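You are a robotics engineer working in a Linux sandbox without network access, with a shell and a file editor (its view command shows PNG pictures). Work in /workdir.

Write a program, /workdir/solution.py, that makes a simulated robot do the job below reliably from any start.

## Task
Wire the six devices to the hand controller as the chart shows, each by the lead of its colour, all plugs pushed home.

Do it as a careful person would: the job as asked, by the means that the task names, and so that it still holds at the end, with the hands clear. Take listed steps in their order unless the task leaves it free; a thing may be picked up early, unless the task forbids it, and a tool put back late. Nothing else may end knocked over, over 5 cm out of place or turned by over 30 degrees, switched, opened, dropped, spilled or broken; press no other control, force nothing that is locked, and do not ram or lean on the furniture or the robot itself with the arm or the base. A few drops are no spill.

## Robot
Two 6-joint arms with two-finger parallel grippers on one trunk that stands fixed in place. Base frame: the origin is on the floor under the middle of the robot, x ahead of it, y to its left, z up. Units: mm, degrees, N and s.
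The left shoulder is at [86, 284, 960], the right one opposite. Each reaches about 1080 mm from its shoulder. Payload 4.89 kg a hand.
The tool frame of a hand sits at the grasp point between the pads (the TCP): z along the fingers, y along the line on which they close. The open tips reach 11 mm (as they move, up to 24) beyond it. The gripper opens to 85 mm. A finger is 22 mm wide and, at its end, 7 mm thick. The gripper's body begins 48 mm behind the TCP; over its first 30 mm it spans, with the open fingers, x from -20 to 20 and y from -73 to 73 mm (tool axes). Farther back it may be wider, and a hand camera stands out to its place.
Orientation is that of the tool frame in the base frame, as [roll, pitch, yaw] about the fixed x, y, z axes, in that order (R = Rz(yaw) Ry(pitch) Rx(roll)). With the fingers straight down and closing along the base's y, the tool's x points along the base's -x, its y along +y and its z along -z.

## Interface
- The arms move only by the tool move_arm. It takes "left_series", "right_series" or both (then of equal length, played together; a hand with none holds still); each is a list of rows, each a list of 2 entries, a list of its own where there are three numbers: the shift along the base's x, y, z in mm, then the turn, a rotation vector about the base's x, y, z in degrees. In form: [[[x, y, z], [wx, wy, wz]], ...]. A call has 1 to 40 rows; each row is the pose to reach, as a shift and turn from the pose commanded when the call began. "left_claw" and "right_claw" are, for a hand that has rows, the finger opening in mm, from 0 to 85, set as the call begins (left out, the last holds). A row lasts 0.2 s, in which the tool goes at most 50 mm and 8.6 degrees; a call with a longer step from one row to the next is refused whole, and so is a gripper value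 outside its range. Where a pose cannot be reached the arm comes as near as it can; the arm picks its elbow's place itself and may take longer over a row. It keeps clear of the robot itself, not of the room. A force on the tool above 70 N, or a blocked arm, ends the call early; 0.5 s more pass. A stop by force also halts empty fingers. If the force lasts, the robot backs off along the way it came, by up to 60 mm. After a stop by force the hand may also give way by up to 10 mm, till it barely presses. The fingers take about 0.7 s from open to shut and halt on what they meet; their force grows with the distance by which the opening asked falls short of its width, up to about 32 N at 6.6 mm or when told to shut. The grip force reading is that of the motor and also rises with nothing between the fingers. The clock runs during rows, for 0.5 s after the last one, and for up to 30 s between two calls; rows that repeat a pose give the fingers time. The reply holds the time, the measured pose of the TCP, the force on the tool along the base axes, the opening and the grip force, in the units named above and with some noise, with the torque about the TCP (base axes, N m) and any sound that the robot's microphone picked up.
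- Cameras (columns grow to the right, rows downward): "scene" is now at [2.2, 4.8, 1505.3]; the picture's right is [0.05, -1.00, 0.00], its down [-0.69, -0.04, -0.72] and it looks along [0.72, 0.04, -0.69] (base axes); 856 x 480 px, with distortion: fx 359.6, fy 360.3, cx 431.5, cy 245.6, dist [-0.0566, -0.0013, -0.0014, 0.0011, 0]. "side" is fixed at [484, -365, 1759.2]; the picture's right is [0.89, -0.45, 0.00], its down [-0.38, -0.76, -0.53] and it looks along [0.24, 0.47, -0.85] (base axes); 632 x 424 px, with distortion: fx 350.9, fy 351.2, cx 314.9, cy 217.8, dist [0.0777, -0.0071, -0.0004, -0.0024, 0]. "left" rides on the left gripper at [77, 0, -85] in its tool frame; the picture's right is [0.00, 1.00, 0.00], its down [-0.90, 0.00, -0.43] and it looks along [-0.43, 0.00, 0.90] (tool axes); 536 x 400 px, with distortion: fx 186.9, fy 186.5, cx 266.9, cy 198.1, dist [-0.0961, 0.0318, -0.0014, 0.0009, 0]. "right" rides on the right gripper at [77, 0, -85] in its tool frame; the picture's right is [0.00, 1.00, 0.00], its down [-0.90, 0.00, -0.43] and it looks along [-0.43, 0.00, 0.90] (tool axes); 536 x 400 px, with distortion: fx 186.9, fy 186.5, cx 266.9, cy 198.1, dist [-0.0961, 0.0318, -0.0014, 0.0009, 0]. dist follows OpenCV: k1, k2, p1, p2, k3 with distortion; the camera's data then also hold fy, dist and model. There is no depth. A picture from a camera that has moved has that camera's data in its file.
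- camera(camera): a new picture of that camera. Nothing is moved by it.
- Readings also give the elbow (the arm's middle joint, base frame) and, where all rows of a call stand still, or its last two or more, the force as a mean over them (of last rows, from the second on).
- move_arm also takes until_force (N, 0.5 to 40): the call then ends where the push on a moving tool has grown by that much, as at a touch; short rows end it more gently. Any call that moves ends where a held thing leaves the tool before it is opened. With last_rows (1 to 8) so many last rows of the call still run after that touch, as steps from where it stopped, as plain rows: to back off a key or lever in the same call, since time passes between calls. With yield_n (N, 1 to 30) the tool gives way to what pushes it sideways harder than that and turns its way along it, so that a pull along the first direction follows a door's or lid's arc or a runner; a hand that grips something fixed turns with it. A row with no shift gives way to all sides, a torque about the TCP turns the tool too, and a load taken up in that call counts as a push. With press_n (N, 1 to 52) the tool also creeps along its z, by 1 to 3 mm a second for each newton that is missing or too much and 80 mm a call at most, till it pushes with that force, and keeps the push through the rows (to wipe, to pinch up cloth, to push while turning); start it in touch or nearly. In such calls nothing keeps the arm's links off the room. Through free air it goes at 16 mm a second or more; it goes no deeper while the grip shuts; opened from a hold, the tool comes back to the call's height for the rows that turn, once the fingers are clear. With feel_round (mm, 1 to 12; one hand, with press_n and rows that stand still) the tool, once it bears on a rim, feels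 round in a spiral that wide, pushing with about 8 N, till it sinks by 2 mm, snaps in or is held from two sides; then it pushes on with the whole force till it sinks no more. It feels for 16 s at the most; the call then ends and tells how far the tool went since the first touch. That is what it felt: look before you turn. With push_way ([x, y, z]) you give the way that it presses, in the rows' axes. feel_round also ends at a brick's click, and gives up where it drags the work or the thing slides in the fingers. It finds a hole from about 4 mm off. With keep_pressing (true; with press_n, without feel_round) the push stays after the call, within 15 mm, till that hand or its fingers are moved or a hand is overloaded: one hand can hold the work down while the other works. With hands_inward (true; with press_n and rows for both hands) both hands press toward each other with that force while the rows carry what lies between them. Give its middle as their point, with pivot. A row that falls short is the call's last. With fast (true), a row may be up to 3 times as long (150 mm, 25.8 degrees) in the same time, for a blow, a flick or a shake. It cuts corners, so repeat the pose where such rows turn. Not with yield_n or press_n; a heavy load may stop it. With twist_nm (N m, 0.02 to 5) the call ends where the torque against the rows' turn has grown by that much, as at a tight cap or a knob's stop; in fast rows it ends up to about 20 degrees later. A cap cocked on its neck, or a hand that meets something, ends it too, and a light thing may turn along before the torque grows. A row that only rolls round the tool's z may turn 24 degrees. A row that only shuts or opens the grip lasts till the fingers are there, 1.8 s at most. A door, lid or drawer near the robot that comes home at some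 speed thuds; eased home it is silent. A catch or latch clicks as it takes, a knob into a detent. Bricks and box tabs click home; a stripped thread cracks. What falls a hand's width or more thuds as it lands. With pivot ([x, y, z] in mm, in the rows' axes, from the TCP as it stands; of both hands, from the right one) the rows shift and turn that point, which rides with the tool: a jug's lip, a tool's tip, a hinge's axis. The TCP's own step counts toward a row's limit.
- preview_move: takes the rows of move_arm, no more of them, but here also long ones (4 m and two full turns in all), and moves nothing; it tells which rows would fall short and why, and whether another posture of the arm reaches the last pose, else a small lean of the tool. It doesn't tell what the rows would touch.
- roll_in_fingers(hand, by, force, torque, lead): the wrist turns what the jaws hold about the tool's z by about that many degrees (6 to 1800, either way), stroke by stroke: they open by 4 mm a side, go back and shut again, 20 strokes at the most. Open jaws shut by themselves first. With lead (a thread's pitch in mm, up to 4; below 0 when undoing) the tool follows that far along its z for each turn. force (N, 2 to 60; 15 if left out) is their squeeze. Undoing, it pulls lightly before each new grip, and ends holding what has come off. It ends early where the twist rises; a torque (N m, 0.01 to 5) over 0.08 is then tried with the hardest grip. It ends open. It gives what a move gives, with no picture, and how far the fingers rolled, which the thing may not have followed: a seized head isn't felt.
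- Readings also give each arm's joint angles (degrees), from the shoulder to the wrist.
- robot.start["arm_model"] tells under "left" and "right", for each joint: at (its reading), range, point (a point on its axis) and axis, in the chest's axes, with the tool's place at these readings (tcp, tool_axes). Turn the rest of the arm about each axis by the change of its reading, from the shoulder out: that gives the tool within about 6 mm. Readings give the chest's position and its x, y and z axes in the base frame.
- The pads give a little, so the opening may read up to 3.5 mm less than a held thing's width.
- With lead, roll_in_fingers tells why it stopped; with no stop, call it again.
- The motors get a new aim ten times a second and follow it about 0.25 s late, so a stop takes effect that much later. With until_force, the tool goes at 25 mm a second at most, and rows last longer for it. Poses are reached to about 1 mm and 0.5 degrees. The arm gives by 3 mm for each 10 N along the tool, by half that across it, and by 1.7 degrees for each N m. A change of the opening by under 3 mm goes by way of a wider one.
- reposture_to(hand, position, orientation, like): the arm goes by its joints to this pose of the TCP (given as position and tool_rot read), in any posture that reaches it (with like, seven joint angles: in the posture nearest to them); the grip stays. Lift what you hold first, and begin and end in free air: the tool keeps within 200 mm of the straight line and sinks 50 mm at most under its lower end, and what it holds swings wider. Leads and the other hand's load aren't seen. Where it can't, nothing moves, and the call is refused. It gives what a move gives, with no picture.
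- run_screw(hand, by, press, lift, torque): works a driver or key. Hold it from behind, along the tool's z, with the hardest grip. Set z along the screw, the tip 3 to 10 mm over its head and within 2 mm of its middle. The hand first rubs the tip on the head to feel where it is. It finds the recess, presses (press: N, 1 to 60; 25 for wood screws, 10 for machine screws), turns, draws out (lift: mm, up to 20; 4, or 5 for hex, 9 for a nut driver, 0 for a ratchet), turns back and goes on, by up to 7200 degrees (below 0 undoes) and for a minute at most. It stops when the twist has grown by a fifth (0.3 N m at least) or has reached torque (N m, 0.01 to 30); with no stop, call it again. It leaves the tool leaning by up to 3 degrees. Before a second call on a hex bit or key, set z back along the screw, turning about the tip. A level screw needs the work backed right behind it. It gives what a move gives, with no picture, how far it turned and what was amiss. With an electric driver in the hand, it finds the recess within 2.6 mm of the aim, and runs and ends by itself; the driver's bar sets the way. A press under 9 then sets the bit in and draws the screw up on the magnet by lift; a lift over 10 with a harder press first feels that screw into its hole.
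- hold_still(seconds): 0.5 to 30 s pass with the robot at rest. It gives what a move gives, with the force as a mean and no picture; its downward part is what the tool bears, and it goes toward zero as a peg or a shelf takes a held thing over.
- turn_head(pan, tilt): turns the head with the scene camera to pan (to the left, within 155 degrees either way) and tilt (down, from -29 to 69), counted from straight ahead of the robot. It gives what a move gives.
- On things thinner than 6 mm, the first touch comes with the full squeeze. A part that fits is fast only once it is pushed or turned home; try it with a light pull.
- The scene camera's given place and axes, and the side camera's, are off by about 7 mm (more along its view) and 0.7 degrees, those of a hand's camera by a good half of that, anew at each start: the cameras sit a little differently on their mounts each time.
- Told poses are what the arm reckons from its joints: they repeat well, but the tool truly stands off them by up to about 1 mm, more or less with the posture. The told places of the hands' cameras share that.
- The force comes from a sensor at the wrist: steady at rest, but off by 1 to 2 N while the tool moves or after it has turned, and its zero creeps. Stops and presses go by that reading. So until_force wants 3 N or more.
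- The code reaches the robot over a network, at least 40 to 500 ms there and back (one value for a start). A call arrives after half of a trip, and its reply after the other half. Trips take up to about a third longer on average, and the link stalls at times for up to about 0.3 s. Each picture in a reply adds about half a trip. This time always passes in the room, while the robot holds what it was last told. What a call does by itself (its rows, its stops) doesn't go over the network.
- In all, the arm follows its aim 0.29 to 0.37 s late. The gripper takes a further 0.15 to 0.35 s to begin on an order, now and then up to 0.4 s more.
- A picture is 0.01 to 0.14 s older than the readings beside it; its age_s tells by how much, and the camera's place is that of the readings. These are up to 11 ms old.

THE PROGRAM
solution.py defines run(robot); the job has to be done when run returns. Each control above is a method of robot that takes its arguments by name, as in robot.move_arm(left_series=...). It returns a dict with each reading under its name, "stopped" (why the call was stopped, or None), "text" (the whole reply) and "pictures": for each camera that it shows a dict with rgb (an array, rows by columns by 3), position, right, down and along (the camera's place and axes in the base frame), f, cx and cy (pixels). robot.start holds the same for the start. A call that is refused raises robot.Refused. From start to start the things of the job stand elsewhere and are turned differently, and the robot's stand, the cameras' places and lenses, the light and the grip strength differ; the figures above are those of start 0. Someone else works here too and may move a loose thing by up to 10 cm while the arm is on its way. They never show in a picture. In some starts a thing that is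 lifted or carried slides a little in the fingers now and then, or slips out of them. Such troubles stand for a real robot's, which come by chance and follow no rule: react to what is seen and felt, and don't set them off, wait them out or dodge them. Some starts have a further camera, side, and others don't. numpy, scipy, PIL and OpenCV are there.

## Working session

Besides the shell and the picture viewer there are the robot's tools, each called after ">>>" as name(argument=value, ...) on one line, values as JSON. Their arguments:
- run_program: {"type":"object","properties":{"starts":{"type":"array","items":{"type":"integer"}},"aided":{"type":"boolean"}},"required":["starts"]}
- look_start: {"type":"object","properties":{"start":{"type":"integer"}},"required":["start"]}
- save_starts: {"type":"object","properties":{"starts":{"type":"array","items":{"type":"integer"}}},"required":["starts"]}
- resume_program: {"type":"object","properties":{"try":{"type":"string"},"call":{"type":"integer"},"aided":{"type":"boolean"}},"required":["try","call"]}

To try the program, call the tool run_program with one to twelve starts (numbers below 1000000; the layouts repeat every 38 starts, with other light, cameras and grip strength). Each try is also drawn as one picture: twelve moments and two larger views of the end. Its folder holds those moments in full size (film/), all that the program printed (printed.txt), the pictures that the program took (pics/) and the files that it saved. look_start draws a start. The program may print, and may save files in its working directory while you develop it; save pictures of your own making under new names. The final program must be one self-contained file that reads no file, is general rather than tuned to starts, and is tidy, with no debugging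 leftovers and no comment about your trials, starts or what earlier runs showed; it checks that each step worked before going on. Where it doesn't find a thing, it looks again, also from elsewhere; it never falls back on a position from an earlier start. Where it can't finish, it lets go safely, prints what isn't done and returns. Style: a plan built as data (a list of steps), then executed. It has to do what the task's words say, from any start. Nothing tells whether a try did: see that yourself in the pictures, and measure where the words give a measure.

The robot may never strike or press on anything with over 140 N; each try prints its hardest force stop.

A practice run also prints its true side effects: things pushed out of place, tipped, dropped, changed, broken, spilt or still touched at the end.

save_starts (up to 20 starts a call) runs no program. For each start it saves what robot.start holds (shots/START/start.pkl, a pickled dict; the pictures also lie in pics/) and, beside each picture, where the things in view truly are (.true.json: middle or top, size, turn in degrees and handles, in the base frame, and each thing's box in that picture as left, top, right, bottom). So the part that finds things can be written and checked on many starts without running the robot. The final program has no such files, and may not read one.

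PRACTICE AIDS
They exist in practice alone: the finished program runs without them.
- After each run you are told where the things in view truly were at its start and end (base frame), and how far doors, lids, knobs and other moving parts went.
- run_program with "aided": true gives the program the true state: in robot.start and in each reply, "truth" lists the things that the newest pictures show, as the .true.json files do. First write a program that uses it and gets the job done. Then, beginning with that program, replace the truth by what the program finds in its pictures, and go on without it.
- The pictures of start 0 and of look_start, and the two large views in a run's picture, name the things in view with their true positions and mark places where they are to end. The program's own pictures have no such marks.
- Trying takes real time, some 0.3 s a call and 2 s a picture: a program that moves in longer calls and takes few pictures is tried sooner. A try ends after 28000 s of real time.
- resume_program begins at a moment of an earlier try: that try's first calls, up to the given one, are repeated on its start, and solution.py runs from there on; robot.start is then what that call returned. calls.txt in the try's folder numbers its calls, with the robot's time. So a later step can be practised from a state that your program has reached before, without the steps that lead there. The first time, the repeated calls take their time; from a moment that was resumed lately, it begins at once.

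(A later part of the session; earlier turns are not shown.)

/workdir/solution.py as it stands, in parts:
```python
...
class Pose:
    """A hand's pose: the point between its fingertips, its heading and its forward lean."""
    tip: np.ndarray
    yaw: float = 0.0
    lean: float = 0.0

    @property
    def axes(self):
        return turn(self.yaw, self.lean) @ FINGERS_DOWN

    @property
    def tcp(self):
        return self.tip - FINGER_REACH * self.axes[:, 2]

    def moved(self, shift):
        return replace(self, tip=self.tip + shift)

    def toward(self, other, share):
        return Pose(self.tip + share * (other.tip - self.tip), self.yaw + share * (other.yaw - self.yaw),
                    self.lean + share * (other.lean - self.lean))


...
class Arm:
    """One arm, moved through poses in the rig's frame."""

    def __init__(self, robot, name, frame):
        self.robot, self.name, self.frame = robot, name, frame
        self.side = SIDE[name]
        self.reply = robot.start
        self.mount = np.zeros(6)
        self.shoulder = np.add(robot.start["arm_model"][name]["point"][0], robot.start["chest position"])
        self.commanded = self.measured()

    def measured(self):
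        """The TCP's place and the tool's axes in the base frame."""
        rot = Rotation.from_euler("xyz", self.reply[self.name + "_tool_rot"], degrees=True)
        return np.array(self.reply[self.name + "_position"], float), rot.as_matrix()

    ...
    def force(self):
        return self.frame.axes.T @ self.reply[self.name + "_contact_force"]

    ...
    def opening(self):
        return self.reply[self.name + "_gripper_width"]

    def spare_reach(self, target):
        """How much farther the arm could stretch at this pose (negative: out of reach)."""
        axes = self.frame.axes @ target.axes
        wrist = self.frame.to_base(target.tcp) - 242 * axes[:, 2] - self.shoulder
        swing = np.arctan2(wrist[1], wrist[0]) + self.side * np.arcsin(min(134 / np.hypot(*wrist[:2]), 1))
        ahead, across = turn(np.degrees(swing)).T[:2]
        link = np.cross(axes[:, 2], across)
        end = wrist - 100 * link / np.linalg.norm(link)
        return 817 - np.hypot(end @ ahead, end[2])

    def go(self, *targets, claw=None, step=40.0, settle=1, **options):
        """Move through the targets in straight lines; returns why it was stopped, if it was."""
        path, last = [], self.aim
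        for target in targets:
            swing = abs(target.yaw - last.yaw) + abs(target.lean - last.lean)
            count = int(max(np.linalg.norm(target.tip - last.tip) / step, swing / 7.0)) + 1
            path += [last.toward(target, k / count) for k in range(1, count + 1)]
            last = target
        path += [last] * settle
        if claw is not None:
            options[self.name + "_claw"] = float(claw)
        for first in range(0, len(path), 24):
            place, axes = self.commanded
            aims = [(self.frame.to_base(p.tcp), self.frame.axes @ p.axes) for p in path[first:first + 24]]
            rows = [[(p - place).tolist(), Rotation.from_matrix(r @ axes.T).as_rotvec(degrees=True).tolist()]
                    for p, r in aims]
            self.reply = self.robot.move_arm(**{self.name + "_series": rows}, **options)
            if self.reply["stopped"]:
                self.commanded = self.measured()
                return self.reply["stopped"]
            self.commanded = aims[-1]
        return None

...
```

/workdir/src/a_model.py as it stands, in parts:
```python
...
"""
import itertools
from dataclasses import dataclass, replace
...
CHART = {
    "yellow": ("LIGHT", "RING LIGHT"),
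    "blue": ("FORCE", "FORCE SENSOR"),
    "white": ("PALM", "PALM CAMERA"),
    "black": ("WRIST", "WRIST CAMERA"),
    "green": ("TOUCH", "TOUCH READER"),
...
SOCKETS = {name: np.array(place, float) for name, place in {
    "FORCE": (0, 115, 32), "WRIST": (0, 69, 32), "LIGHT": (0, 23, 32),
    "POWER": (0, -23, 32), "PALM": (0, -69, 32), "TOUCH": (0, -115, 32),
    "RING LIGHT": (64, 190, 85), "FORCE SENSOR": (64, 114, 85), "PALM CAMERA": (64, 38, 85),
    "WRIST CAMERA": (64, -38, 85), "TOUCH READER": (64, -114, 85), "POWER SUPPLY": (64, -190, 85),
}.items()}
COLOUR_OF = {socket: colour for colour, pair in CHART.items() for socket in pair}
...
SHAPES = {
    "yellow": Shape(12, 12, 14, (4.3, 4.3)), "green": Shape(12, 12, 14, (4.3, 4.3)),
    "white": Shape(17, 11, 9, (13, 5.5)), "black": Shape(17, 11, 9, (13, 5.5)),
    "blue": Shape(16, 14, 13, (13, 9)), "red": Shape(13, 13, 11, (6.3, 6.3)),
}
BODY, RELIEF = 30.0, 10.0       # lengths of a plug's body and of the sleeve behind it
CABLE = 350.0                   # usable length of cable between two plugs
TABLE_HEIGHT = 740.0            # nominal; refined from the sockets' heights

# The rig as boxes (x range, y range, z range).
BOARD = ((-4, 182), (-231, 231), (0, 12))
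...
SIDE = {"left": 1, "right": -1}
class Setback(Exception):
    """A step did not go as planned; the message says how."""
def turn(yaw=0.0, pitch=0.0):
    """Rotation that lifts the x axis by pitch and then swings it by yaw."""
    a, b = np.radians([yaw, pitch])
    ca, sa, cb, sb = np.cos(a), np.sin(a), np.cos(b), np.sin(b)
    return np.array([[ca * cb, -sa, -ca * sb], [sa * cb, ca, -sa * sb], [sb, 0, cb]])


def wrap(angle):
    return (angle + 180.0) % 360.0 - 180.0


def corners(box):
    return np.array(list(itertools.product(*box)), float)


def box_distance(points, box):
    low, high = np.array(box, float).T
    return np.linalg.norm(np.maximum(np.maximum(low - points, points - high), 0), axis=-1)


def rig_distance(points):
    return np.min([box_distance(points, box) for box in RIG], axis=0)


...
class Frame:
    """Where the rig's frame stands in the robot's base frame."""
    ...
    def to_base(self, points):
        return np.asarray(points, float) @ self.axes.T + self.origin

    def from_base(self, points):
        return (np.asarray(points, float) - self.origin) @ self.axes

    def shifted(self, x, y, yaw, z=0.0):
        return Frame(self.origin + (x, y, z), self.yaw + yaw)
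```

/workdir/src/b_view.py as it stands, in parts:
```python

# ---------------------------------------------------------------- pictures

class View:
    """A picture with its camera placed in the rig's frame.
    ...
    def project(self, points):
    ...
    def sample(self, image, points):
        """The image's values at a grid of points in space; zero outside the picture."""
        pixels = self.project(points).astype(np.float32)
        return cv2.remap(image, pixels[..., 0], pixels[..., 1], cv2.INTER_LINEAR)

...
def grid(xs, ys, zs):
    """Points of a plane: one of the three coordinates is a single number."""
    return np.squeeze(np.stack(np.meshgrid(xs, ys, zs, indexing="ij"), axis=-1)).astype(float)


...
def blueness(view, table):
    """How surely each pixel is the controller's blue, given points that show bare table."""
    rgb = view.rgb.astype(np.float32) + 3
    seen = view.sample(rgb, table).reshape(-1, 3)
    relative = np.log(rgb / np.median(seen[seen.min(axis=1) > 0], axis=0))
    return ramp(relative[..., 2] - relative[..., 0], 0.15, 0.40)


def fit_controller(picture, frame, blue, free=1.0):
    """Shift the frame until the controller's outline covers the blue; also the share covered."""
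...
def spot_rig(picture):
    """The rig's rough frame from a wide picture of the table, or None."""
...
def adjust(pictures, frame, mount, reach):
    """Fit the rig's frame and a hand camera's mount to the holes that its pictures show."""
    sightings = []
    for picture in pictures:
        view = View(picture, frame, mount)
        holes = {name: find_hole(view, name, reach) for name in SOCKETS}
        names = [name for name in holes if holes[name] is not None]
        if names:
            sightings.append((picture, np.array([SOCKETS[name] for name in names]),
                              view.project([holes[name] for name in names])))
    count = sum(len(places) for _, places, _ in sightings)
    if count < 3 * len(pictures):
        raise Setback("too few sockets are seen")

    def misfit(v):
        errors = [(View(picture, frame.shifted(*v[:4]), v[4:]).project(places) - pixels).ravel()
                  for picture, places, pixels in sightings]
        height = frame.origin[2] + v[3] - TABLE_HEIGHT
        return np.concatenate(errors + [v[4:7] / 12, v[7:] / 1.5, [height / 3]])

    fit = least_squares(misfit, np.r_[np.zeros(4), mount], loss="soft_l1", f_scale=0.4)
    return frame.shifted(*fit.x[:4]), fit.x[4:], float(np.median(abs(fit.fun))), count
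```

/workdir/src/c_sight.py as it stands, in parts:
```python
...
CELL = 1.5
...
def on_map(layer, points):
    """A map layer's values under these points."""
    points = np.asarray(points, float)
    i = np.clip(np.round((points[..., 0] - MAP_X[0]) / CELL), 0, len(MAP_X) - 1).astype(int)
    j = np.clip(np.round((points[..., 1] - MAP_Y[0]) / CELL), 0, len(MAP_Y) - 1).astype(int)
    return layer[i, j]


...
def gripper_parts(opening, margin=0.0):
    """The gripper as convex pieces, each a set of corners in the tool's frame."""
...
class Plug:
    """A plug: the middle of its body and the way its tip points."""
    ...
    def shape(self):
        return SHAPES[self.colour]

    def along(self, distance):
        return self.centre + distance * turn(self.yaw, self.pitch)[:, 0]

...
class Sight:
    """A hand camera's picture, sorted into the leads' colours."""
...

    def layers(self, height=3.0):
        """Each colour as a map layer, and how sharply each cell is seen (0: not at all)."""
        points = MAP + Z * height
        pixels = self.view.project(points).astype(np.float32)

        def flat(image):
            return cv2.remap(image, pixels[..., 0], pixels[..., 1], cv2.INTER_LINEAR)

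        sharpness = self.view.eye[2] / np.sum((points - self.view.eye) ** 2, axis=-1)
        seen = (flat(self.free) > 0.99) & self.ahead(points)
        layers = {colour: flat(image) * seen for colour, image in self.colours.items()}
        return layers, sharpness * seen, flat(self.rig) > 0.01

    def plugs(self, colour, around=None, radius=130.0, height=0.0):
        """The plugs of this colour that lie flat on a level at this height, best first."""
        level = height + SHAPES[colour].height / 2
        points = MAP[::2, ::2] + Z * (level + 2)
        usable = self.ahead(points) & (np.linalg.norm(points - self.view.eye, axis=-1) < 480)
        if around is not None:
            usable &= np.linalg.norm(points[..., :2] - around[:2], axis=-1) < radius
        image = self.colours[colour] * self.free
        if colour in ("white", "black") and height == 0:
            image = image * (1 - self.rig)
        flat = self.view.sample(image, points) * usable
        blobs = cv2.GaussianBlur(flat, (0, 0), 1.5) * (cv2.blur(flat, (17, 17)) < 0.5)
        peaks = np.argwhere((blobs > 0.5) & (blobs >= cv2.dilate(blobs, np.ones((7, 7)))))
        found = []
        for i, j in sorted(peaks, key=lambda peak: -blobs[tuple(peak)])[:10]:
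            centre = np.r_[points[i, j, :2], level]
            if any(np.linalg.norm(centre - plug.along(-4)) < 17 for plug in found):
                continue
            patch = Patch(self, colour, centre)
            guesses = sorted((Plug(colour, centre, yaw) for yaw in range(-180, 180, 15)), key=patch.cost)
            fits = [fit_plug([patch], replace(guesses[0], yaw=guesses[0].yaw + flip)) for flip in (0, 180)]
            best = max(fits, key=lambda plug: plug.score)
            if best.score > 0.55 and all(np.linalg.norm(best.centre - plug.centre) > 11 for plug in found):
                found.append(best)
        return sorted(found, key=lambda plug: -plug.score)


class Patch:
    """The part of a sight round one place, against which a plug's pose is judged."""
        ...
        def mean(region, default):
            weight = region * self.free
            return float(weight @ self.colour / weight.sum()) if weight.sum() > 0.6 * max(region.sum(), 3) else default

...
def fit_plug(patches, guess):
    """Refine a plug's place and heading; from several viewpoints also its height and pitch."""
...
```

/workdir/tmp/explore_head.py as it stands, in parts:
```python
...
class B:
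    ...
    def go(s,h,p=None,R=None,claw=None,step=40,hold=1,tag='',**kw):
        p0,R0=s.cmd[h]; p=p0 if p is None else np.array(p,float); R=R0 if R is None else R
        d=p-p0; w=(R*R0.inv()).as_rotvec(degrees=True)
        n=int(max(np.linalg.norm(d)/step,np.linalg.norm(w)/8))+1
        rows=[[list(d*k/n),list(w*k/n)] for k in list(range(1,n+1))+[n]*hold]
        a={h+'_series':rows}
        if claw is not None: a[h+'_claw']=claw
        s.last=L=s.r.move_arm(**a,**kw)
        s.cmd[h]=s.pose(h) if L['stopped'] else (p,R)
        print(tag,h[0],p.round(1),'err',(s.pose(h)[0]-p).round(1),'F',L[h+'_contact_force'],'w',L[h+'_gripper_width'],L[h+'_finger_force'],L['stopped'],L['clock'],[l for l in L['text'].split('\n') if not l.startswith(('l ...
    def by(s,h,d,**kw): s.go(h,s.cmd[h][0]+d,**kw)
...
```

View /workdir/tmp/a.png

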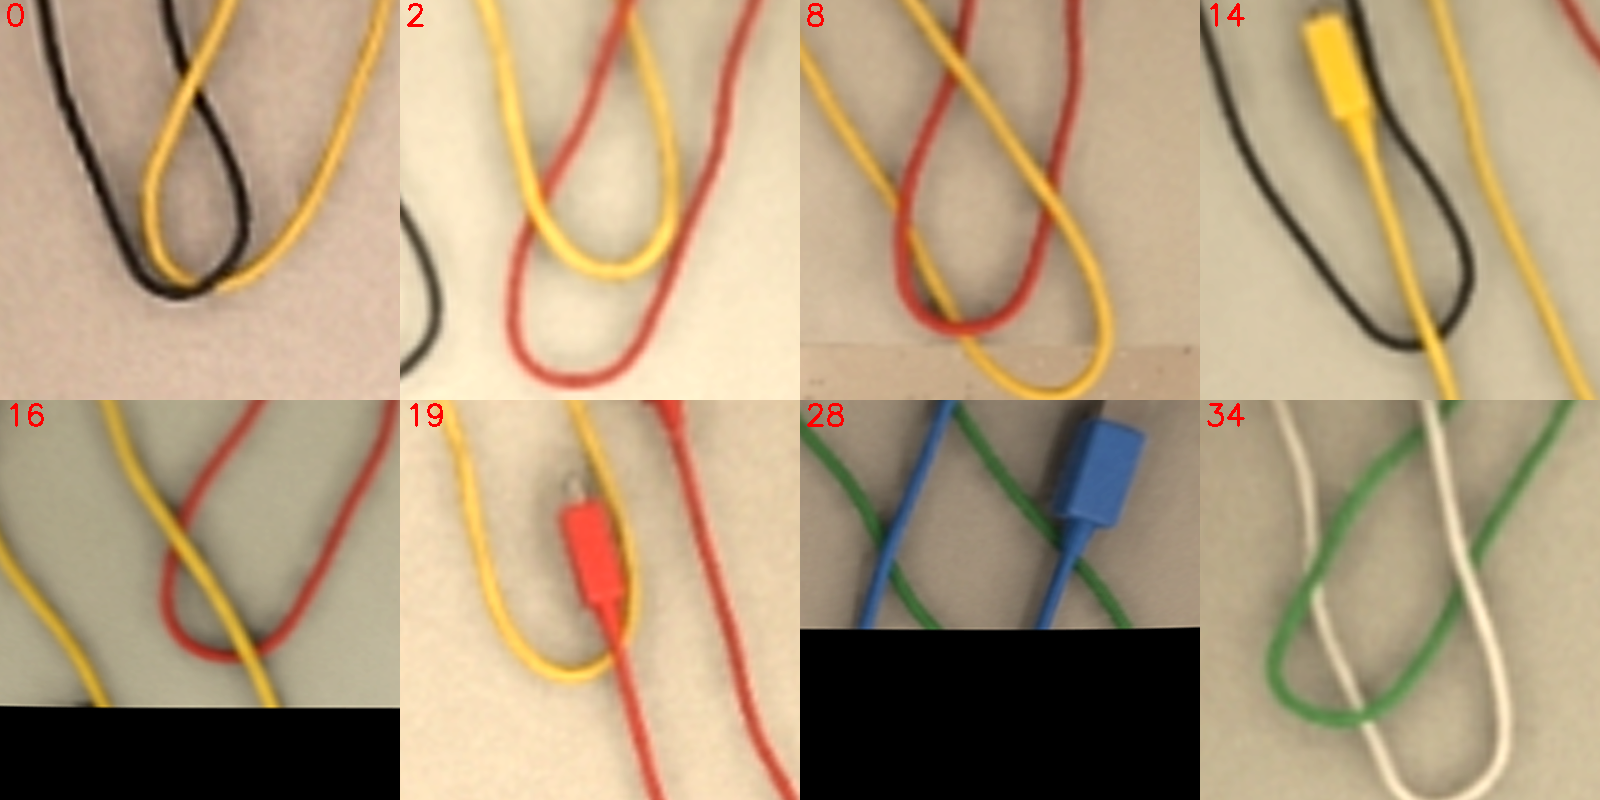

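```bash
cd /workdir; python - <<'E'
import re
a=open('src/a_model.py').read()
a=a.replace('''TABLE_HEIGHT = 740.0            # nominal; refined from the sockets' heights
''','''TABLE_HEIGHT = 740.0            # nominal; refined from the sockets' heights
TABLE = ((-195, 300), (-640, 640), (-20, 40))
''')
open('src/a_model.py','w').write(a)

b=open('src/b_view.py').read()
b=b.replace("return frame.shifted(*fit.x[:4]), fit.x[4:], float(np.median(abs(fit.fun))), count",
'''if np.median(abs(fit.fun)) > 1.5:
        raise Setback("the sockets are not where the rig's shape puts them")
    return frame.shifted(*fit.x[:4]), fit.x[4:]''')
open('src/b_view.py','w').write(b)

c=open('src/c_sight.py').read()
c=c.replace('''        usable = self.ahead(points) & (np.linalg.norm(points - self.view.eye, axis=-1) < 480)
''','''        usable = self.ahead(points) & (np.linalg.norm(points - self.view.eye, axis=-1) < 480)
        usable &= box_distance(points, TABLE) < 10
''')
c=c.replace('''            if best.score > 0.55 and all(np.linalg.norm(best.centre - plug.centre) > 11 for plug in found):
''','''            new = all(np.linalg.norm(best.centre - plug.centre) > 11 for plug in found)
            if new and best.score > 0.55 and self.shows([best.along(-32), best.along(18)]):
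''')
c=c.replace('''    def layers(self, height=3.0):''','''    def shows(self, points):
        return bool(self.view.sample(self.free, [points]).min() > 0.9)

    def layers(self, height=3.0):''')
open('src/c_sight.py','w').write(c)
E
cat > src/d_arm.py <<'E'


# ---------------------------------------------------------------- the arms

FINGER_REACH = 23.5             # from the TCP to the tips of nearly shut fingers
FINGERS_DOWN = np.diag([-1.0, 1.0, -1.0])
CAMERA_BODY = ((38, 100), (-22, 22), (-115, -70))
HIGH = 175.0                    # fingertips at this height pass over the rig


@dataclass(frozen=True)
class Pose:
    """A hand's pose: the point between its fingertips, its heading and its forward lean."""
    tip: np.ndarray
    yaw: float = 0.0
    lean: float = 0.0

    @property
    def axes(self):
        return turn(self.yaw, self.lean) @ FINGERS_DOWN

    @property
    def tcp(self):
        return self.tip - FINGER_REACH * self.axes[:, 2]

    def moved(self, shift):
        return replace(self, tip=self.tip + shift)

    def at_height(self, z):
        return self.moved(Z * (z - self.tip[2]))

    def toward(self, other, share):
        return Pose(self.tip + share * (other.tip - self.tip), self.yaw + share * (other.yaw - self.yaw),
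                    self.lean + share * (other.lean - self.lean))

    def rig_gap(self, opening):
        """The least distance between the hand and the rig."""
        return rig_distance(hand_points(round(opening)) @ self.axes.T + self.tcp).min()


def pose(x, y, z, yaw=0.0, lean=0.0):
    return Pose(np.array([x, y, z], float), yaw, lean)


@functools.lru_cache
def hand_points(opening):
    """Points all over the gripper and its camera, in the tool's frame."""
    return np.vstack([np.linspace(a, b, 5) for part in gripper_parts(opening) + [corners(CAMERA_BODY)]
                      for a, b in itertools.combinations(part, 2)])


class Arm:
    """One arm, moved through poses in the rig's frame."""

    def __init__(self, robot, name):
        self.robot, self.name, self.side = robot, name, SIDE[name]
        self.frame = Frame(Z * TABLE_HEIGHT, 0.0)
        self.mount = np.zeros(6)
        self.reply, self.heard = robot.start, ""
        self.shoulder = np.add(robot.start["arm_model"][name]["point"][0], robot.start["chest position"])
        self.commanded = self.measured()

    def measured(self):
        """The TCP's place and the tool's axes in the base frame."""
        rot = Rotation.from_euler("xyz", self.reply[self.name + "_tool_rot"], degrees=True)
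        return np.array(self.reply[self.name + "_position"], float), rot.as_matrix()

    def as_pose(self, place, axes):
        axes = self.frame.axes.T @ axes
        yaw = np.degrees(np.arctan2(-axes[0, 1], axes[1, 1]))
        lean = np.degrees(np.arctan2(-axes[2, 0], -axes[2, 2]))
        return Pose(self.frame.from_base(place) + FINGER_REACH * axes[:, 2], yaw, lean)

    @property
    def aim(self):
        return self.as_pose(*self.commanded)

    @property
    def pose(self):
        return self.as_pose(*self.measured())

    @property
    def force(self):
        return self.frame.axes.T @ self.reply[self.name + "_contact_force"]

    @property
    def opening(self):
        return self.reply[self.name + "_gripper_width"]

    def spare_reach(self, target):
        """How much farther the arm could stretch at this pose (negative: out of reach)."""
        axes = self.frame.axes @ target.axes
        wrist = self.frame.to_base(target.tcp) - 242 * axes[:, 2] - self.shoulder
        swing = np.arctan2(wrist[1], wrist[0]) + self.side * np.arcsin(min(134 / np.hypot(*wrist[:2]), 1))
        ahead, across = turn(np.degrees(swing)).T[:2]
        link = np.cross(axes[:, 2], across)
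        end = wrist - 100 * link / np.linalg.norm(link)
        return 817 - np.hypot(end @ ahead, end[2])

    def can_take(self, target, opening):
        """Whether the arm reaches this pose, with the hand clear of the rig."""
        return abs(target.yaw) <= 120 and self.spare_reach(target) > 20 and target.rig_gap(opening) > 2

    def nearest(self, target):
        """The pose, drawn toward the shoulder as far as needed to reach it."""
        inward = (self.frame.from_base(self.shoulder) - target.tip) * (1, 1, 0)
        while self.spare_reach(target) < 8:
            target = target.moved(4 * inward / np.linalg.norm(inward))
        return target

    def go(self, *targets, claw=None, step=40.0, settle=1, **options):
        """Move through the targets in straight lines; returns why it was stopped, if it was."""
        path, last = [], self.aim
        for target in targets:
            swing = abs(target.yaw - last.yaw) + abs(target.lean - last.lean)
            count = int(max(np.linalg.norm(target.tip - last.tip) / step, swing / 7.0)) + 1
            path += [self.nearest(last.toward(target, k / count)) for k in range(1, count + 1)]
            last = target
        path += [self.nearest(last)] * settle
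        if claw is not None:
            options[self.name + "_claw"] = float(claw)
        self.heard = ""
        for first in range(0, len(path), 24):
            place, axes = self.commanded
            aims = [(self.frame.to_base(p.tcp), self.frame.axes @ p.axes) for p in path[first:first + 24]]
            rows = [[(p - place).tolist(), Rotation.from_matrix(r @ axes.T).as_rotvec(degrees=True).tolist()]
                    for p, r in aims]
            self.reply = self.robot.move_arm(**{self.name + "_series": rows}, **options)
            self.heard += " ".join(line for line in self.reply["text"].splitlines() if line.startswith("heard"))
            if self.reply["stopped"]:
                self.commanded = self.measured()
                return self.reply["stopped"]
            self.commanded = aims[-1]
        return None

    def move(self, *targets, **options):
        """Like go, for moves through free air."""
        stopped = self.go(*targets, **options)
        if stopped:
            raise Setback(f"the {self.name} hand was stopped: {stopped}")

    def travel(self, target, claw=None):
        """Take the empty hand up, over everything and down to the target."""
        here = self.aim
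        if here.tip[2] < HIGH - 1:
            self.move(here.at_height(HIGH), settle=0)
        self.move(target.at_height(max(target.tip[2], HIGH)), target, claw=claw, settle=2)

    def park(self):
        place = self.frame.from_base((520, 390 * self.side, 1110))
        self.travel(Pose(place, -self.frame.yaw), claw=85)

    def picture(self):
        return self.robot.camera(camera=self.name)["pictures"][self.name]

    def look(self):
        return Sight(View(self.picture(), self.frame, self.mount), self.pose, self.opening)
E
sed -i 's/^import itertools/import functools\nimport itertools/' src/a_model.py
cat > src/e_grip.py <<'E'


# ---------------------------------------------------------------- handling a plug

LANE, CARRY = -70.0, 110.0      # plugs are carried along this x, at this height
HOVER = 65.0                    # fingertip height for the close look at a plug


def seated_plug(socket):
    return Plug(COLOUR_OF[socket], SOCKETS[socket] - X * BODY / 2, 0.0)


@dataclass(frozen=True)
class Grip:
    """How a hand holds a plug: by its sides, leaning from its tail or, reversed, from its tip."""
    arm: Arm
    lean: float
    reverse: bool = False
    clearance: float = 1.5      # of the fingertips over the plug's underside

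    def pose_for(self, plug):
        rise = self.clearance + 11 * abs(np.sin(np.radians(self.lean))) - plug.shape.height / 2
        tip = plug.centre + turn(plug.yaw, plug.pitch) @ (-1, 0, rise)
        if self.reverse:
            return Pose(tip, wrap(plug.yaw + 180), self.lean - plug.pitch)
        return Pose(tip, plug.yaw, self.lean + plug.pitch)

    def suits(self, plug):
        return self.arm.can_take(self.pose_for(plug), plug.shape.width + 14)

    def examine(self, plug):
        """The plug's exact pose from two close pictures, and the last of them."""
        arm, opening = self.arm, plug.shape.width + 14
        above = replace(self.pose_for(plug), lean=max(self.lean, 20)).at_height(HOVER)
        asides = [above.moved(turn(above.yaw) @ (20, 65 * side, 0)) for side in (1, -1)]
        aside = max(asides, key=lambda p: min(p.rig_gap(opening), 25) + min(arm.spare_reach(p), 25) / 10)
        arm.travel(aside, claw=opening)
        first = arm.look()
        arm.move(above, settle=2)
        second = arm.look()
        seen = second.plugs(plug.colour, around=plug.centre, radius=25)
        if not seen:
            raise Setback(f"the {plug.colour} plug is not where it was seen")
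        plug = min(seen, key=lambda other: np.linalg.norm(other.centre - plug.centre))
        return fit_plug([Patch(sight, plug.colour, plug.centre) for sight in (first, second)], plug), second

    def pick(self, plug):
        arm, hold = self.arm, self.pose_for(plug)
        arm.move(hold.at_height(HOVER), hold.moved(Z * 25), settle=0)
        if arm.go(hold, step=4, settle=2, until_force=7):
            raise Setback(f"something is in the way of the fingers at the {plug.colour} plug")
        arm.go(claw=0, settle=4)
        if abs(arm.opening - plug.shape.width + 0.3) > 1.5:
            raise Setback(f"the grip on the {plug.colour} plug reads {arm.opening:.1f} mm")

    def carry(self, plug):
        """Lift the held plug and take it round the rig's front to just over this pose."""
        arm, here, there = self.arm, self.arm.aim, self.pose_for(plug)
        width = arm.opening
        route = [here.at_height(CARRY)]
        if here.tip[0] > LANE:
            y = np.clip(here.tip[1], -330, 330)
            route.append(replace(here.toward(there, 0.4), tip=np.array([LANE, y, CARRY])))
        if there.tip[0] > LANE:
            route.append(replace(there, tip=np.array([LANE, there.tip[1], CARRY])))
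        arm.move(*route, there.at_height(CARRY), step=25)
        if arm.opening < width - 2:
            raise Setback(f"the {plug.colour} plug slipped out")

    def lay(self, plug):
        hold = self.pose_for(plug)
        self.carry(plug)
        self.arm.move(hold.moved(Z * 20), step=25, settle=0)
        self.arm.go(hold.moved(Z * 0.5), step=4, until_force=6)
        self.release()

    def release(self):
        arm = self.arm
        arm.go(claw=arm.opening + 13, settle=3)
        arm.go(arm.aim.moved(-30 * arm.aim.axes[:, 2]), step=15, settle=0)

    def insert(self, socket):
        arm, plug = self.arm, seated_plug(socket)
        home = self.pose_for(plug)
        gap = X * (plug.shape.tip + 6)
        self.carry(replace(plug, centre=plug.centre - gap))
        arm.move(home.moved(-gap), step=15, settle=2)
        arm.picture()
        arm.go(home.moved(X * 12), step=2, until_force=17)
        short = home.tip[0] - arm.pose.tip[0]
        if short > 2.5 and "snap" not in arm.heard:
            arm.go(home.moved(-gap - X * 15), step=5)
            raise Setback(f"the plug stopped {short:.0f} mm short of home in {socket}")
        self.release()
E
cat > src/f_job.py <<'E'


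# ---------------------------------------------------------------- the job

SLACK = 280.0                   # a plug this near the other one is not dragged by it
STATIONS = [(-40, 0), (-40, 300), (-40, -300), (110, 400), (110, -400), (-40, 480), (-40, -480)]


def distance(a, b):
    return float(np.linalg.norm(np.subtract(a[:2], b[:2])))


class Job:
    """The two hands at the rig, and what is known of the leads."""

    def __init__(self, robot):
        self.robot = robot
        self.arms = {name: Arm(robot, name) for name in SIDE}
        self.working = None
        self.seated = set()
        self.last_seen = {}

    def use(self, arm):
        """Give the room to this arm."""
        if self.working not in (None, arm):
            self.working.park()
        self.working = arm
        return arm

    def park(self):
        for arm in self.arms.values():
            arm.park()
        self.working = None

    def find_rig(self):
        frame = spot_rig(self.robot.camera(camera="scene")["pictures"]["scene"])
        if frame is None:
            raise Setback("the controller is not seen")
        for arm in self.arms.values():
            arm.frame = frame

    def measure_rig(self, name):
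        """Fix the rig's place, as this arm reckons it, and its camera's mount by the sockets' holes."""
        arm = self.use(self.arms[name])
        s = arm.side
        arm.travel(pose(-30, 40 * s, HIGH, 0, 35))
        picture = arm.picture()
        view = View(picture, arm.frame)
        blue = blueness(view, grid(np.arange(-150, -20, 5), np.arange(-200, 200, 5), 0))
        arm.frame, covered = fit_controller(picture, arm.frame, blue, Sight(view, arm.pose, arm.opening).free)
        if covered < 0.5:
            raise Setback(f"the {name} hand does not see the controller")
        pictures = []
        for x, y, z, yaw, lean in ((-10, 0, 125, 0, 35), (-25, -40, 80, 0, 25), (-25, 70, 80, 0, 25),
                                   (-30, 70, 95, -40, 35), (-30, 10, 95, 35, 35), (-40, 30, 70, 0, 45),
                                   (-30, 30, 130, 0, 15)):
            arm.move(pose(x, y * s, z, yaw * s, lean), settle=2)
            pictures.append(arm.picture())
        for reach in (8, 3, 2):
            arm.frame, arm.mount = adjust(pictures, arm.frame, arm.mount, reach)

    def look_at(self, place):
        """A picture from high over this place on the table."""
        x, y = np.clip(place[0], -50, 120), np.clip(place[1], -500, 500)
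        arm = self.working if self.working and abs(y) < 60 else self.arms["left" if y > 0 else "right"]
        self.use(arm).travel(pose(x, y, HIGH, 0, 15 if x > 50 else 5), claw=85)
        return arm.look()

    def survey(self, name):
        """Note where the leads lie on this arm's side."""
        for station in STATIONS:
            if station[1] * SIDE[name] > 0:
                sight = self.look_at(station)
                for colour in CHART:
                    plugs = [plug for plug in sight.plugs(colour) if plug.score > 0.68][:2]
                    if len(plugs) > len(self.last_seen.get(colour, [])):
                        self.last_seen[colour] = [plug.centre for plug in plugs]

    def order(self):
        """The leads, side by side, from the rig outward."""
        def place(colour):
            y = np.mean(self.last_seen.get(colour, [Y * 999]), axis=0)[1]
            return y > 0, abs(y)

        return sorted(CHART, key=place)

    def find(self, colour):
        """The loose plugs of a lead, looked for where they should be, then all over the table."""
        fixed = [seated_plug(socket).centre for socket in CHART[colour] if socket in self.seated]
        hint = np.mean(self.last_seen.get(colour, [np.zeros(3)]), axis=0)
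        found = []
        for place in [hint + X * 15] + sorted(STATIONS, key=lambda station: distance(station, hint)):
            if fixed and distance(place, fixed[0]) > CABLE + 80:
                continue
            sight = self.look_at(place)
            for plug in sight.plugs(colour):
                if all(np.linalg.norm(np.subtract(*sight.view.project([plug.centre, p]))) > 12 for p in fixed):
                    found.append(plug)
            found.sort(key=lambda plug: -plug.score)
            found = [plug for k, plug in enumerate(found)
                     if all(distance(plug.centre, better.centre) > 10 for better in found[:k])]
            if sum(plug.score > 0.68 for plug in found) >= 2 - len(fixed):
                break
        found = found[:2 - len(fixed)]
        if found:
            self.last_seen[colour] = [plug.centre for plug in found]
        return found

    def grips(self, plug, socket=None):
        """The grips that can take up this plug, best first; with a socket, also put it in there."""
        arms = sorted(self.arms.values(), key=lambda arm: -arm.side * plug.centre[1])
        leans = (20, 26, 32, 12) if socket else (20, 26, 32, 10, 0, -12)
        for reverse in (False,) if socket else (False, True):
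            for lean, arm in itertools.product(leans, arms):
                grip = Grip(arm, lean, reverse)
                if (socket is None or grip.suits(seated_plug(socket))) and grip.suits(plug):
                    yield grip

    def free_spot(self, grip, plug, socket, other):
        """A clear place in front of the rig where the plug can be laid, and later taken to the socket."""
        side = np.sign(plug.centre[1])
        layers, sharpness, hidden = self.look_at((-40, 200 * side)).layers()
        taken = (np.max(list(layers.values()), axis=0) > 0.5) | (sharpness == 0) | hidden
        room = cv2.distanceTransform((~taken).astype(np.uint8), cv2.DIST_L2, 3) * CELL
        headings = (-75, 75) if grip.reverse else (0, 30, -30)
        spots = [Plug(plug.colour, np.array([x, y, plug.shape.height / 2]), yaw)
                 for x in range(-140, -55, 15) for y in range(-420, 421, 15) for yaw in headings]

        def cost(spot):
            clear = on_map(room, [spot.along(d) for d in (-25, -12, 0, 12, 25)]).min()
            drag = sum(max(distance(spot.centre, end) - SLACK, 0) for end in (other, SOCKETS[socket] - X * 30))
            return drag / 8 - min(clear, 32) + abs(spot.yaw) / 15 + abs(spot.centre[0] - LANE) / 25 \
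                + distance(spot.centre, plug.centre) / 100

        for spot in sorted(spots, key=cost):
            if grip.suits(spot) and (grip.reverse or any(self.grips(spot, socket))):
                return spot
        raise Setback(f"there is no place to lay the {plug.colour} plug")

    def take(self, grip, plug):
        """Look closely at the plug and close the hand on it; returns the grip as it was made."""
        self.use(grip.arm)
        plug, sight = grip.examine(plug)
        beside = grid(np.arange(-14, 11), np.r_[-15:-2, 3:16], 0)
        beside[..., 1] += np.sign(beside[..., 1]) * plug.shape.width / 2
        beside = beside @ turn(plug.yaw).T + (*plug.centre[:2], 3)
        clutter = max(np.mean(sight.view.sample(image, beside) > 0.7) for colour, image in sight.colours.items())
        if clutter > 0.04 and plug.centre[2] < plug.shape.height / 2 + 2:
            grip = replace(grip, clearance=5.0)
        if not grip.suits(plug):
            raise Setback(f"the {plug.colour} plug can't be gripped as it lies")
        grip.pick(plug)
        return grip

    def advance(self, socket):
        """Make the next move toward having a plug in this socket."""
        colour = COLOUR_OF[socket]
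        plugs = sorted(self.find(colour), key=lambda plug: abs(plug.centre[1]))
        if not plugs:
            raise Setback(f"no loose {colour} plug is seen")
        tail = SOCKETS[socket] - X * 40
        for plug in plugs[::-1]:
            rest = [other.centre for other in plugs if other is not plug]
            grip = next(self.grips(plug, socket), None)
            if grip and all(place[0] < -30 or distance(place, tail) < SLACK for place in rest):
                self.take(grip, plug).insert(socket)
                self.seated.add(socket)
                self.last_seen[colour] = [tail + (place - tail) * min(1, 320 / distance(place, tail)) for place in rest]
                return
        for plug in plugs:
            rest = [other.centre for other in plugs if other is not plug]
            grip = next(self.grips(plug), None)
            if grip:
                spot = self.free_spot(grip, plug, socket, rest[0] if rest else SOCKETS[CHART[colour][0]] - X * 30)
                self.take(grip, plug).lay(spot)
                self.last_seen[colour] = rest + [spot.centre]
                return
        raise Setback(f"no {colour} plug can be gripped")

    def let_go(self):
        """Put down whatever the working hand still holds."""
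        arm = self.working
        if arm.reply[arm.name + "_finger_force"] > 10 and arm.opening > 2:
            here = arm.aim
            if here.tip[2] > 20:
                there = replace(here, tip=np.array([-110, here.tip[1], max(here.tip[2], 60)]))
                arm.go(there, there.at_height(30), step=20, settle=0)
                arm.go(there.at_height(6), step=4, until_force=6)
            arm.go(claw=arm.opening + 13, settle=3)

    def connect(self, socket):
        for _ in range(6):
            try:
                self.advance(socket)
            except Setback as setback:
                print(f"{socket}: {setback}")
                self.let_go()
            if socket in self.seated:
                return
        print(f"{socket}: left open")


def run(robot):
    job = Job(robot)
    plan = [(job.park,), (job.find_rig,), (job.measure_rig, "left"), (job.survey, "left"),
            (job.measure_rig, "right"), (job.survey, "right")]
    for action, *arguments in plan:
        action(*arguments)
    plan = [(job.connect, socket) for colour in job.order() for socket in CHART[colour]] + [(job.park,)]
    for action, *arguments in plan:
        action(*arguments)
E
cat > src/y_dev.py <<'E'


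# ---- development logging (not part of the final program)
import json as _json, time as _time, traceback as _tb
_log = open("log.txt", "w")
_state = dict(n=0, clock=0, truth=None)
def LOG(*a):
    print(f"[{_state['n']:03d} {_state['clock']:.0f}]", *a, file=_log, flush=True)
def _f(v):
    if isinstance(v, Plug): return f"<{v.colour} {np.round(v.centre,1).tolist()} y{v.yaw:.0f} p{v.pitch:.0f} s{v.score:.2f}>"
    if isinstance(v, Pose): return f"<{np.round(v.tip,1).tolist()} y{v.yaw:.0f} l{v.lean:.0f}>"
    if isinstance(v, Grip): return f"<{v.arm.name} l{v.lean} c{v.clearance}{' rev' if v.reverse else ''}>"
    if isinstance(v, np.ndarray): return str(np.round(v, 1).tolist())
    if isinstance(v, (list, tuple)): return "[" + ", ".join(_f(x) for x in v) + "]"
    if isinstance(v, (Sight, Job)): return ""
    return str(v)
def _wrap(cls, name):
    if not hasattr(cls, name): return
    fn = getattr(cls, name)
    def w(*a, **k):
        LOG(">", name, *[_f(x) for x in a])
        try: r = fn(*a, **k)
        except Setback as e:
            if not getattr(e, "logged", 0): LOG("!!", name, e); e.logged = 1
            raise
        if r is not None: LOG("<", name, _f(r))
        if name == "measure_rig":
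            arm = a[0].arms[a[1]]; LOG("CAL", arm.name, [float(x) for x in (*arm.frame.origin, arm.frame.yaw, *arm.mount)])
        return r
    setattr(cls, name, w)
for _n in "measure_rig order find free_spot connect let_go inspect pull_out".split(): _wrap(Job, _n)
for _n in "examine pick lay insert".split(): _wrap(Grip, _n)
_go = Arm.go
def _go2(self, *t, **k):
    r = _go(self, *t, **k)
    if r or self.heard or self.pose.tip[2] < 100 and (k.get("step", 40) < 16 or "claw" in k):
        LOG("   go", self.name[0], _f(self.pose), "aim", _f(self.aim.tip), "F", _f(self.force), "w", self.opening, k, r or "", self.heard)
    return r
Arm.go = _go2
_pic = Arm.picture
def _pic2(self):
    reply = self.robot.camera(camera=self.name)
    LOG("   pic", self.name, _f(self.pose), "w", self.opening)
    for t in reply.get("truth") or []:
        if "plug" in t["name"]:
            c = t["name"].split()[0]; yaw = t["yaw"] + 90 - self.frame.yaw
            p = self.frame.from_base(t["centre"]) + turn(yaw)[:, 0] * (10 - SHAPES[c].tip) / 2
            if np.linalg.norm(p[:2] - self.pose.tip[:2]) < 30: LOG("      true", c, _f(p), round(wrap(yaw), 1), t.get("size"))
    return reply["pictures"][self.name]
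Arm.picture = _pic2
class _Spy:
    def __init__(s, r): s._r = r
    def __getattr__(s, n):
        v = getattr(s._r, n)
        if n in ("start", "Refused"): return v
        def w(*a, **k):
            r = v(*a, **k); _state["n"] += 1
            if isinstance(r, dict): _state["clock"] = r.get("clock", _state["clock"]); _state["last"] = r
            return r
        return w
_run = run
def run(robot):
    robot = _Spy(robot)
    try: _run(robot)
    except Exception:
        LOG(_tb.format_exc()); print(_tb.format_exc()[-600:])
    robot.camera(camera="scene")
    print("clock", _state["clock"], "calls", _state["n"])
E
cat > build.sh <<'E'
#!/bin/bash
cd /workdir
cat src/a_model.py src/b_view.py src/c_sight.py src/d_arm.py src/e_grip.py src/f_job.py > solution.py
[ "$1" = final ] || cat src/y_dev.py $1 >> solution.py
python -c "import solution" && wc -l solution.py; rm -f log.txt
E
chmod +x build.sh; ./build.sh
```

```text
1006 solution.py
```

>>> run_program(starts=[1,19], aided=true)

```text
start 1: the program ran to its end; ended at 1311 s after 706 calls; force stops 0; side effects: none; picture: runs/007_start1/film.png
truly, at the start (base frame, mm): yellow lead middle [633.0, -459.0, 742.0]; yellow plug middle [714.0, -419.0, 746.0], turned -77.0 degrees; yellow plug middle [775.0, -439.0, 746.0], turned -77.0 degrees; blue lead middle [776.0, 236.0, 743.0]; blue plug middle [866.0, 239.0, 747.0], turned -75.0 degrees; blue plug middle [910.0, 286.0, 747.0], turned -75.0 degrees; white lead middle [736.0, 483.0, 742.0]; white plug middle [806.0, 429.0, 745.0], turned -114.0 degrees; white plug middle [870.0, 438.0, 745.0], turned -114.0 degrees; black lead middle [694.0, -355.0, 742.0]; black plug middle [776.0, -320.0, 745.0], turned -80.0 degrees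; black plug middle [836.0, -344.0, 745.0], turned -80.0 degrees; green lead middle [679.0, 292.0, 742.0]; green plug middle [769.0, 293.0, 746.0], turned -76.0 degrees; green plug middle [815.0, 339.0, 746.0], turned -76.0 degrees; red lead middle [799.0, -528.0, 742.0]
truly, at the end (base frame, mm): yellow lead middle [611.0, 62.0, 741.0]; yellow plug middle [698.0, 120.0, 746.0], turned -76.0 degrees; yellow plug middle [735.0, -23.0, 747.0], turned -134.0 degrees; blue lead middle [773.0, -65.0, 806.0]; blue plug middle [840.0, 63.0, 825.0], turned -87.0 degrees; blue plug middle [777.0, -130.0, 763.0], turned 19.0 degrees; white lead middle [606.0, 30.0, 742.0]; white plug middle [691.0, 145.0, 745.0], turned 130.0 degrees; white plug middle [689.0, -117.0, 745.0], turned 34.0 degrees; black lead middle [734.0, -80.0, 771.0]; black plug middle [838.0, -89.0, 824.0], turned -87.0 degrees; black plug middle [771.0, 17.0, 773.0], turned -85.0 degrees; green lead middle [728.0, -165.0, 835.0]; green plug middle [841.0, -164.0, 825.0], turned -17.0 degrees; green plug middle [777.0, -165.0, 772.0], turned -90.0 degrees; red lead middle [724.0, -191.0, 785.0]
WRIST CAMERA: the right hand was stopped: stopped in row 10 (right hand): the held thing left the tool; the commanded pose is now the measured one
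WRIST CAMERA: the plug stopped 10 mm short of home in WRIST CAMERA
LIGHT: the plug stopped 13 mm short of home in LIGHT
LIGHT: the plug stopped 14 mm short of home in LIGHT
LIGHT: the plug stopped 17 mm short of home in LIGHT
LIGHT: the plug stopped 18 mm short of home in LIGHT
LIGHT: the plug stopped 15 mm short of home in LIGHT
LIGHT: the plug stopped 18 mm short of home in LIGHT
LIGHT: left open
RING LIGHT: the plug stopped 15 mm short of home in RING LIGHT
RING LIGHT: the plug stopped 16 mm short of home in RING LIGHT
RING LIGHT: the plug stopped 15 mm short of home in RING LIGHT
RING LIGHT: the plug stopped 16 mm short of home in RING LIGHT
RING LIGHT: the plug stopped 15 mm short of home in RING LIGHT
RING LIGHT: the plug stopped 16 mm short of home in RING LIGHT
RING LIGHT: left open
TOUCH: something is in the way of the fingers at the green plug
TOUCH READER: something is in the way of the fingers at the green plug
TOUCH READER: the grip on the green plug reads 2.8 mm
PALM: the plug stopped 8 mm short of home in PALM
PALM: something is in the way of the fingers at the white plug
PALM: something is in the way of the fingers at the white plug
PALM: something is in the way of the fingers at the white plug
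PALM: something is in the way of the fingers at the white plug
PALM: left open
PALM CAMERA: something is in the way of the fingers at the white plug
PALM CAMERA: something is in the way of the fingers at the white plug
PALM CAMERA: something is in the way of the fingers at the white plug
PALM CAMERA: something is in the way of the fingers at the white plug
PALM CAMERA: something is in the way of the fingers at the white plug
PALM CAMERA: something is in the way of the fingers at the white plug
PALM CAMERA: left open
clock 1310.4 calls 706

start 19: the program ran to its end; ended at 1216 s after 659 calls; force stops 0; side effects: none; picture: runs/007_start19/film.png
truly, at the start (base frame, mm): yellow lead middle [768.0, -475.0, 742.0]; yellow plug middle [846.0, -429.0, 746.0], turned -72.0 degrees; yellow plug middle [908.0, -444.0, 746.0], turned -72.0 degrees; blue lead middle [790.0, 222.0, 743.0]; blue plug middle [873.0, 257.0, 747.0], turned -55.0 degrees; blue plug middle [898.0, 317.0, 747.0], turned -55.0 degrees; white lead middle [858.0, 396.0, 742.0]; white plug middle [945.0, 381.0, 745.0], turned -87.0 degrees; white plug middle [998.0, 418.0, 745.0], turned -87.0 degrees; black lead middle [848.0, -370.0, 742.0]; black plug middle [932.0, -344.0, 745.0], turned -86.0 degrees; black plug middle [989.0, -374.0, 745.0], turned -86.0 degrees; green lead middle [633.0, 345.0, 742.0]; green plug middle [708.0, 295.0, 746.0], turned -111.0 degrees; green plug middle [772.0, 307.0, 746.0], turned -111.0 degrees; red lead middle [641.0, -541.0, 742.0]
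truly, at the end (base frame, mm): yellow lead middle [662.0, -99.0, 745.0]; yellow plug middle [762.0, -130.0, 747.0], turned -118.0 degrees; yellow plug middle [729.0, 16.0, 748.0], turned -64.0 degrees; blue lead middle [724.0, 88.0, 810.0]; blue plug middle [840.0, 64.0, 825.0], turned -90.0 degrees; blue plug middle [776.0, 64.0, 772.0], turned -89.0 degrees; white lead middle [692.0, -10.0, 776.0]; white plug middle [693.0, -114.0, 749.0], turned -135.0 degrees; white plug middle [838.0, -12.0, 825.0], turned -90.0 degrees; black lead middle [590.0, 6.0, 737.0]; black plug middle [659.0, 53.0, 746.0], turned -66.0 degrees; black plug middle [688.0, 102.0, 748.0], turned -40.0 degrees; green lead middle [685.0, -47.0, 773.0]; green plug middle [642.0, 88.0, 746.0], turned 161.0 degrees; green plug middle [777.0, -165.0, 772.0], turned -90.0 degrees; red lead middle [738.0, -189.0, 769.0]
WRIST: the plug stopped 12 mm short of home in WRIST
WRIST: the plug stopped 11 mm short of home in WRIST
WRIST: the black plug can't be gripped as it lies
WRIST: the plug stopped 10 mm short of home in WRIST
WRIST: the black plug is not where it was seen
WRIST: left open
WRIST CAMERA: the black plug is not where it was seen
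WRIST CAMERA: the black plug is not where it was seen
WRIST CAMERA: the black plug is not where it was seen
WRIST CAMERA: the black plug is not where it was seen
WRIST CAMERA: the black plug is not where it was seen
WRIST CAMERA: the black plug is not where it was seen
WRIST CAMERA: left open
LIGHT: the plug stopped 15 mm short of home in LIGHT
LIGHT: something is in the way of the fingers at the yellow plug
LIGHT: the plug stopped 16 mm short of home in LIGHT
LIGHT: the plug stopped 15 mm short of home in LIGHT
LIGHT: the plug stopped 15 mm short of home in LIGHT
LIGHT: left open
RING LIGHT: the yellow plug can't be gripped as it lies
RING LIGHT: the yellow plug can't be gripped as it lies
RING LIGHT: the yellow plug can't be gripped as it lies
RING LIGHT: the yellow plug can't be gripped as it lies
RING LIGHT: left open
POWER SUPPLY: the plug stopped 10 mm short of home in POWER SUPPLY
TOUCH READER: something is in the way of the fingers at the green plug
TOUCH READER: something is in the way of the fingers at the green plug
TOUCH READER: something is in the way of the fingers at the green plug
TOUCH READER: something is in the way of the fingers at the green plug
TOUCH READER: something is in the way of the fingers at the green plug
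TOUCH READER: something is in the way of the fingers at the green plug
TOUCH READER: left open
PALM: the plug stopped 8 mm short of home in PALM
PALM: the white plug is not where it was seen
PALM: the white plug is not where it was seen
PALM: the plug stopped 7 mm short of home in PALM
PALM: the right hand was stopped: stopped in row 8 (right hand): the held thing left the tool; the commanded pose is now the measured one
PALM: left open
clock 1215.5 calls 659
```

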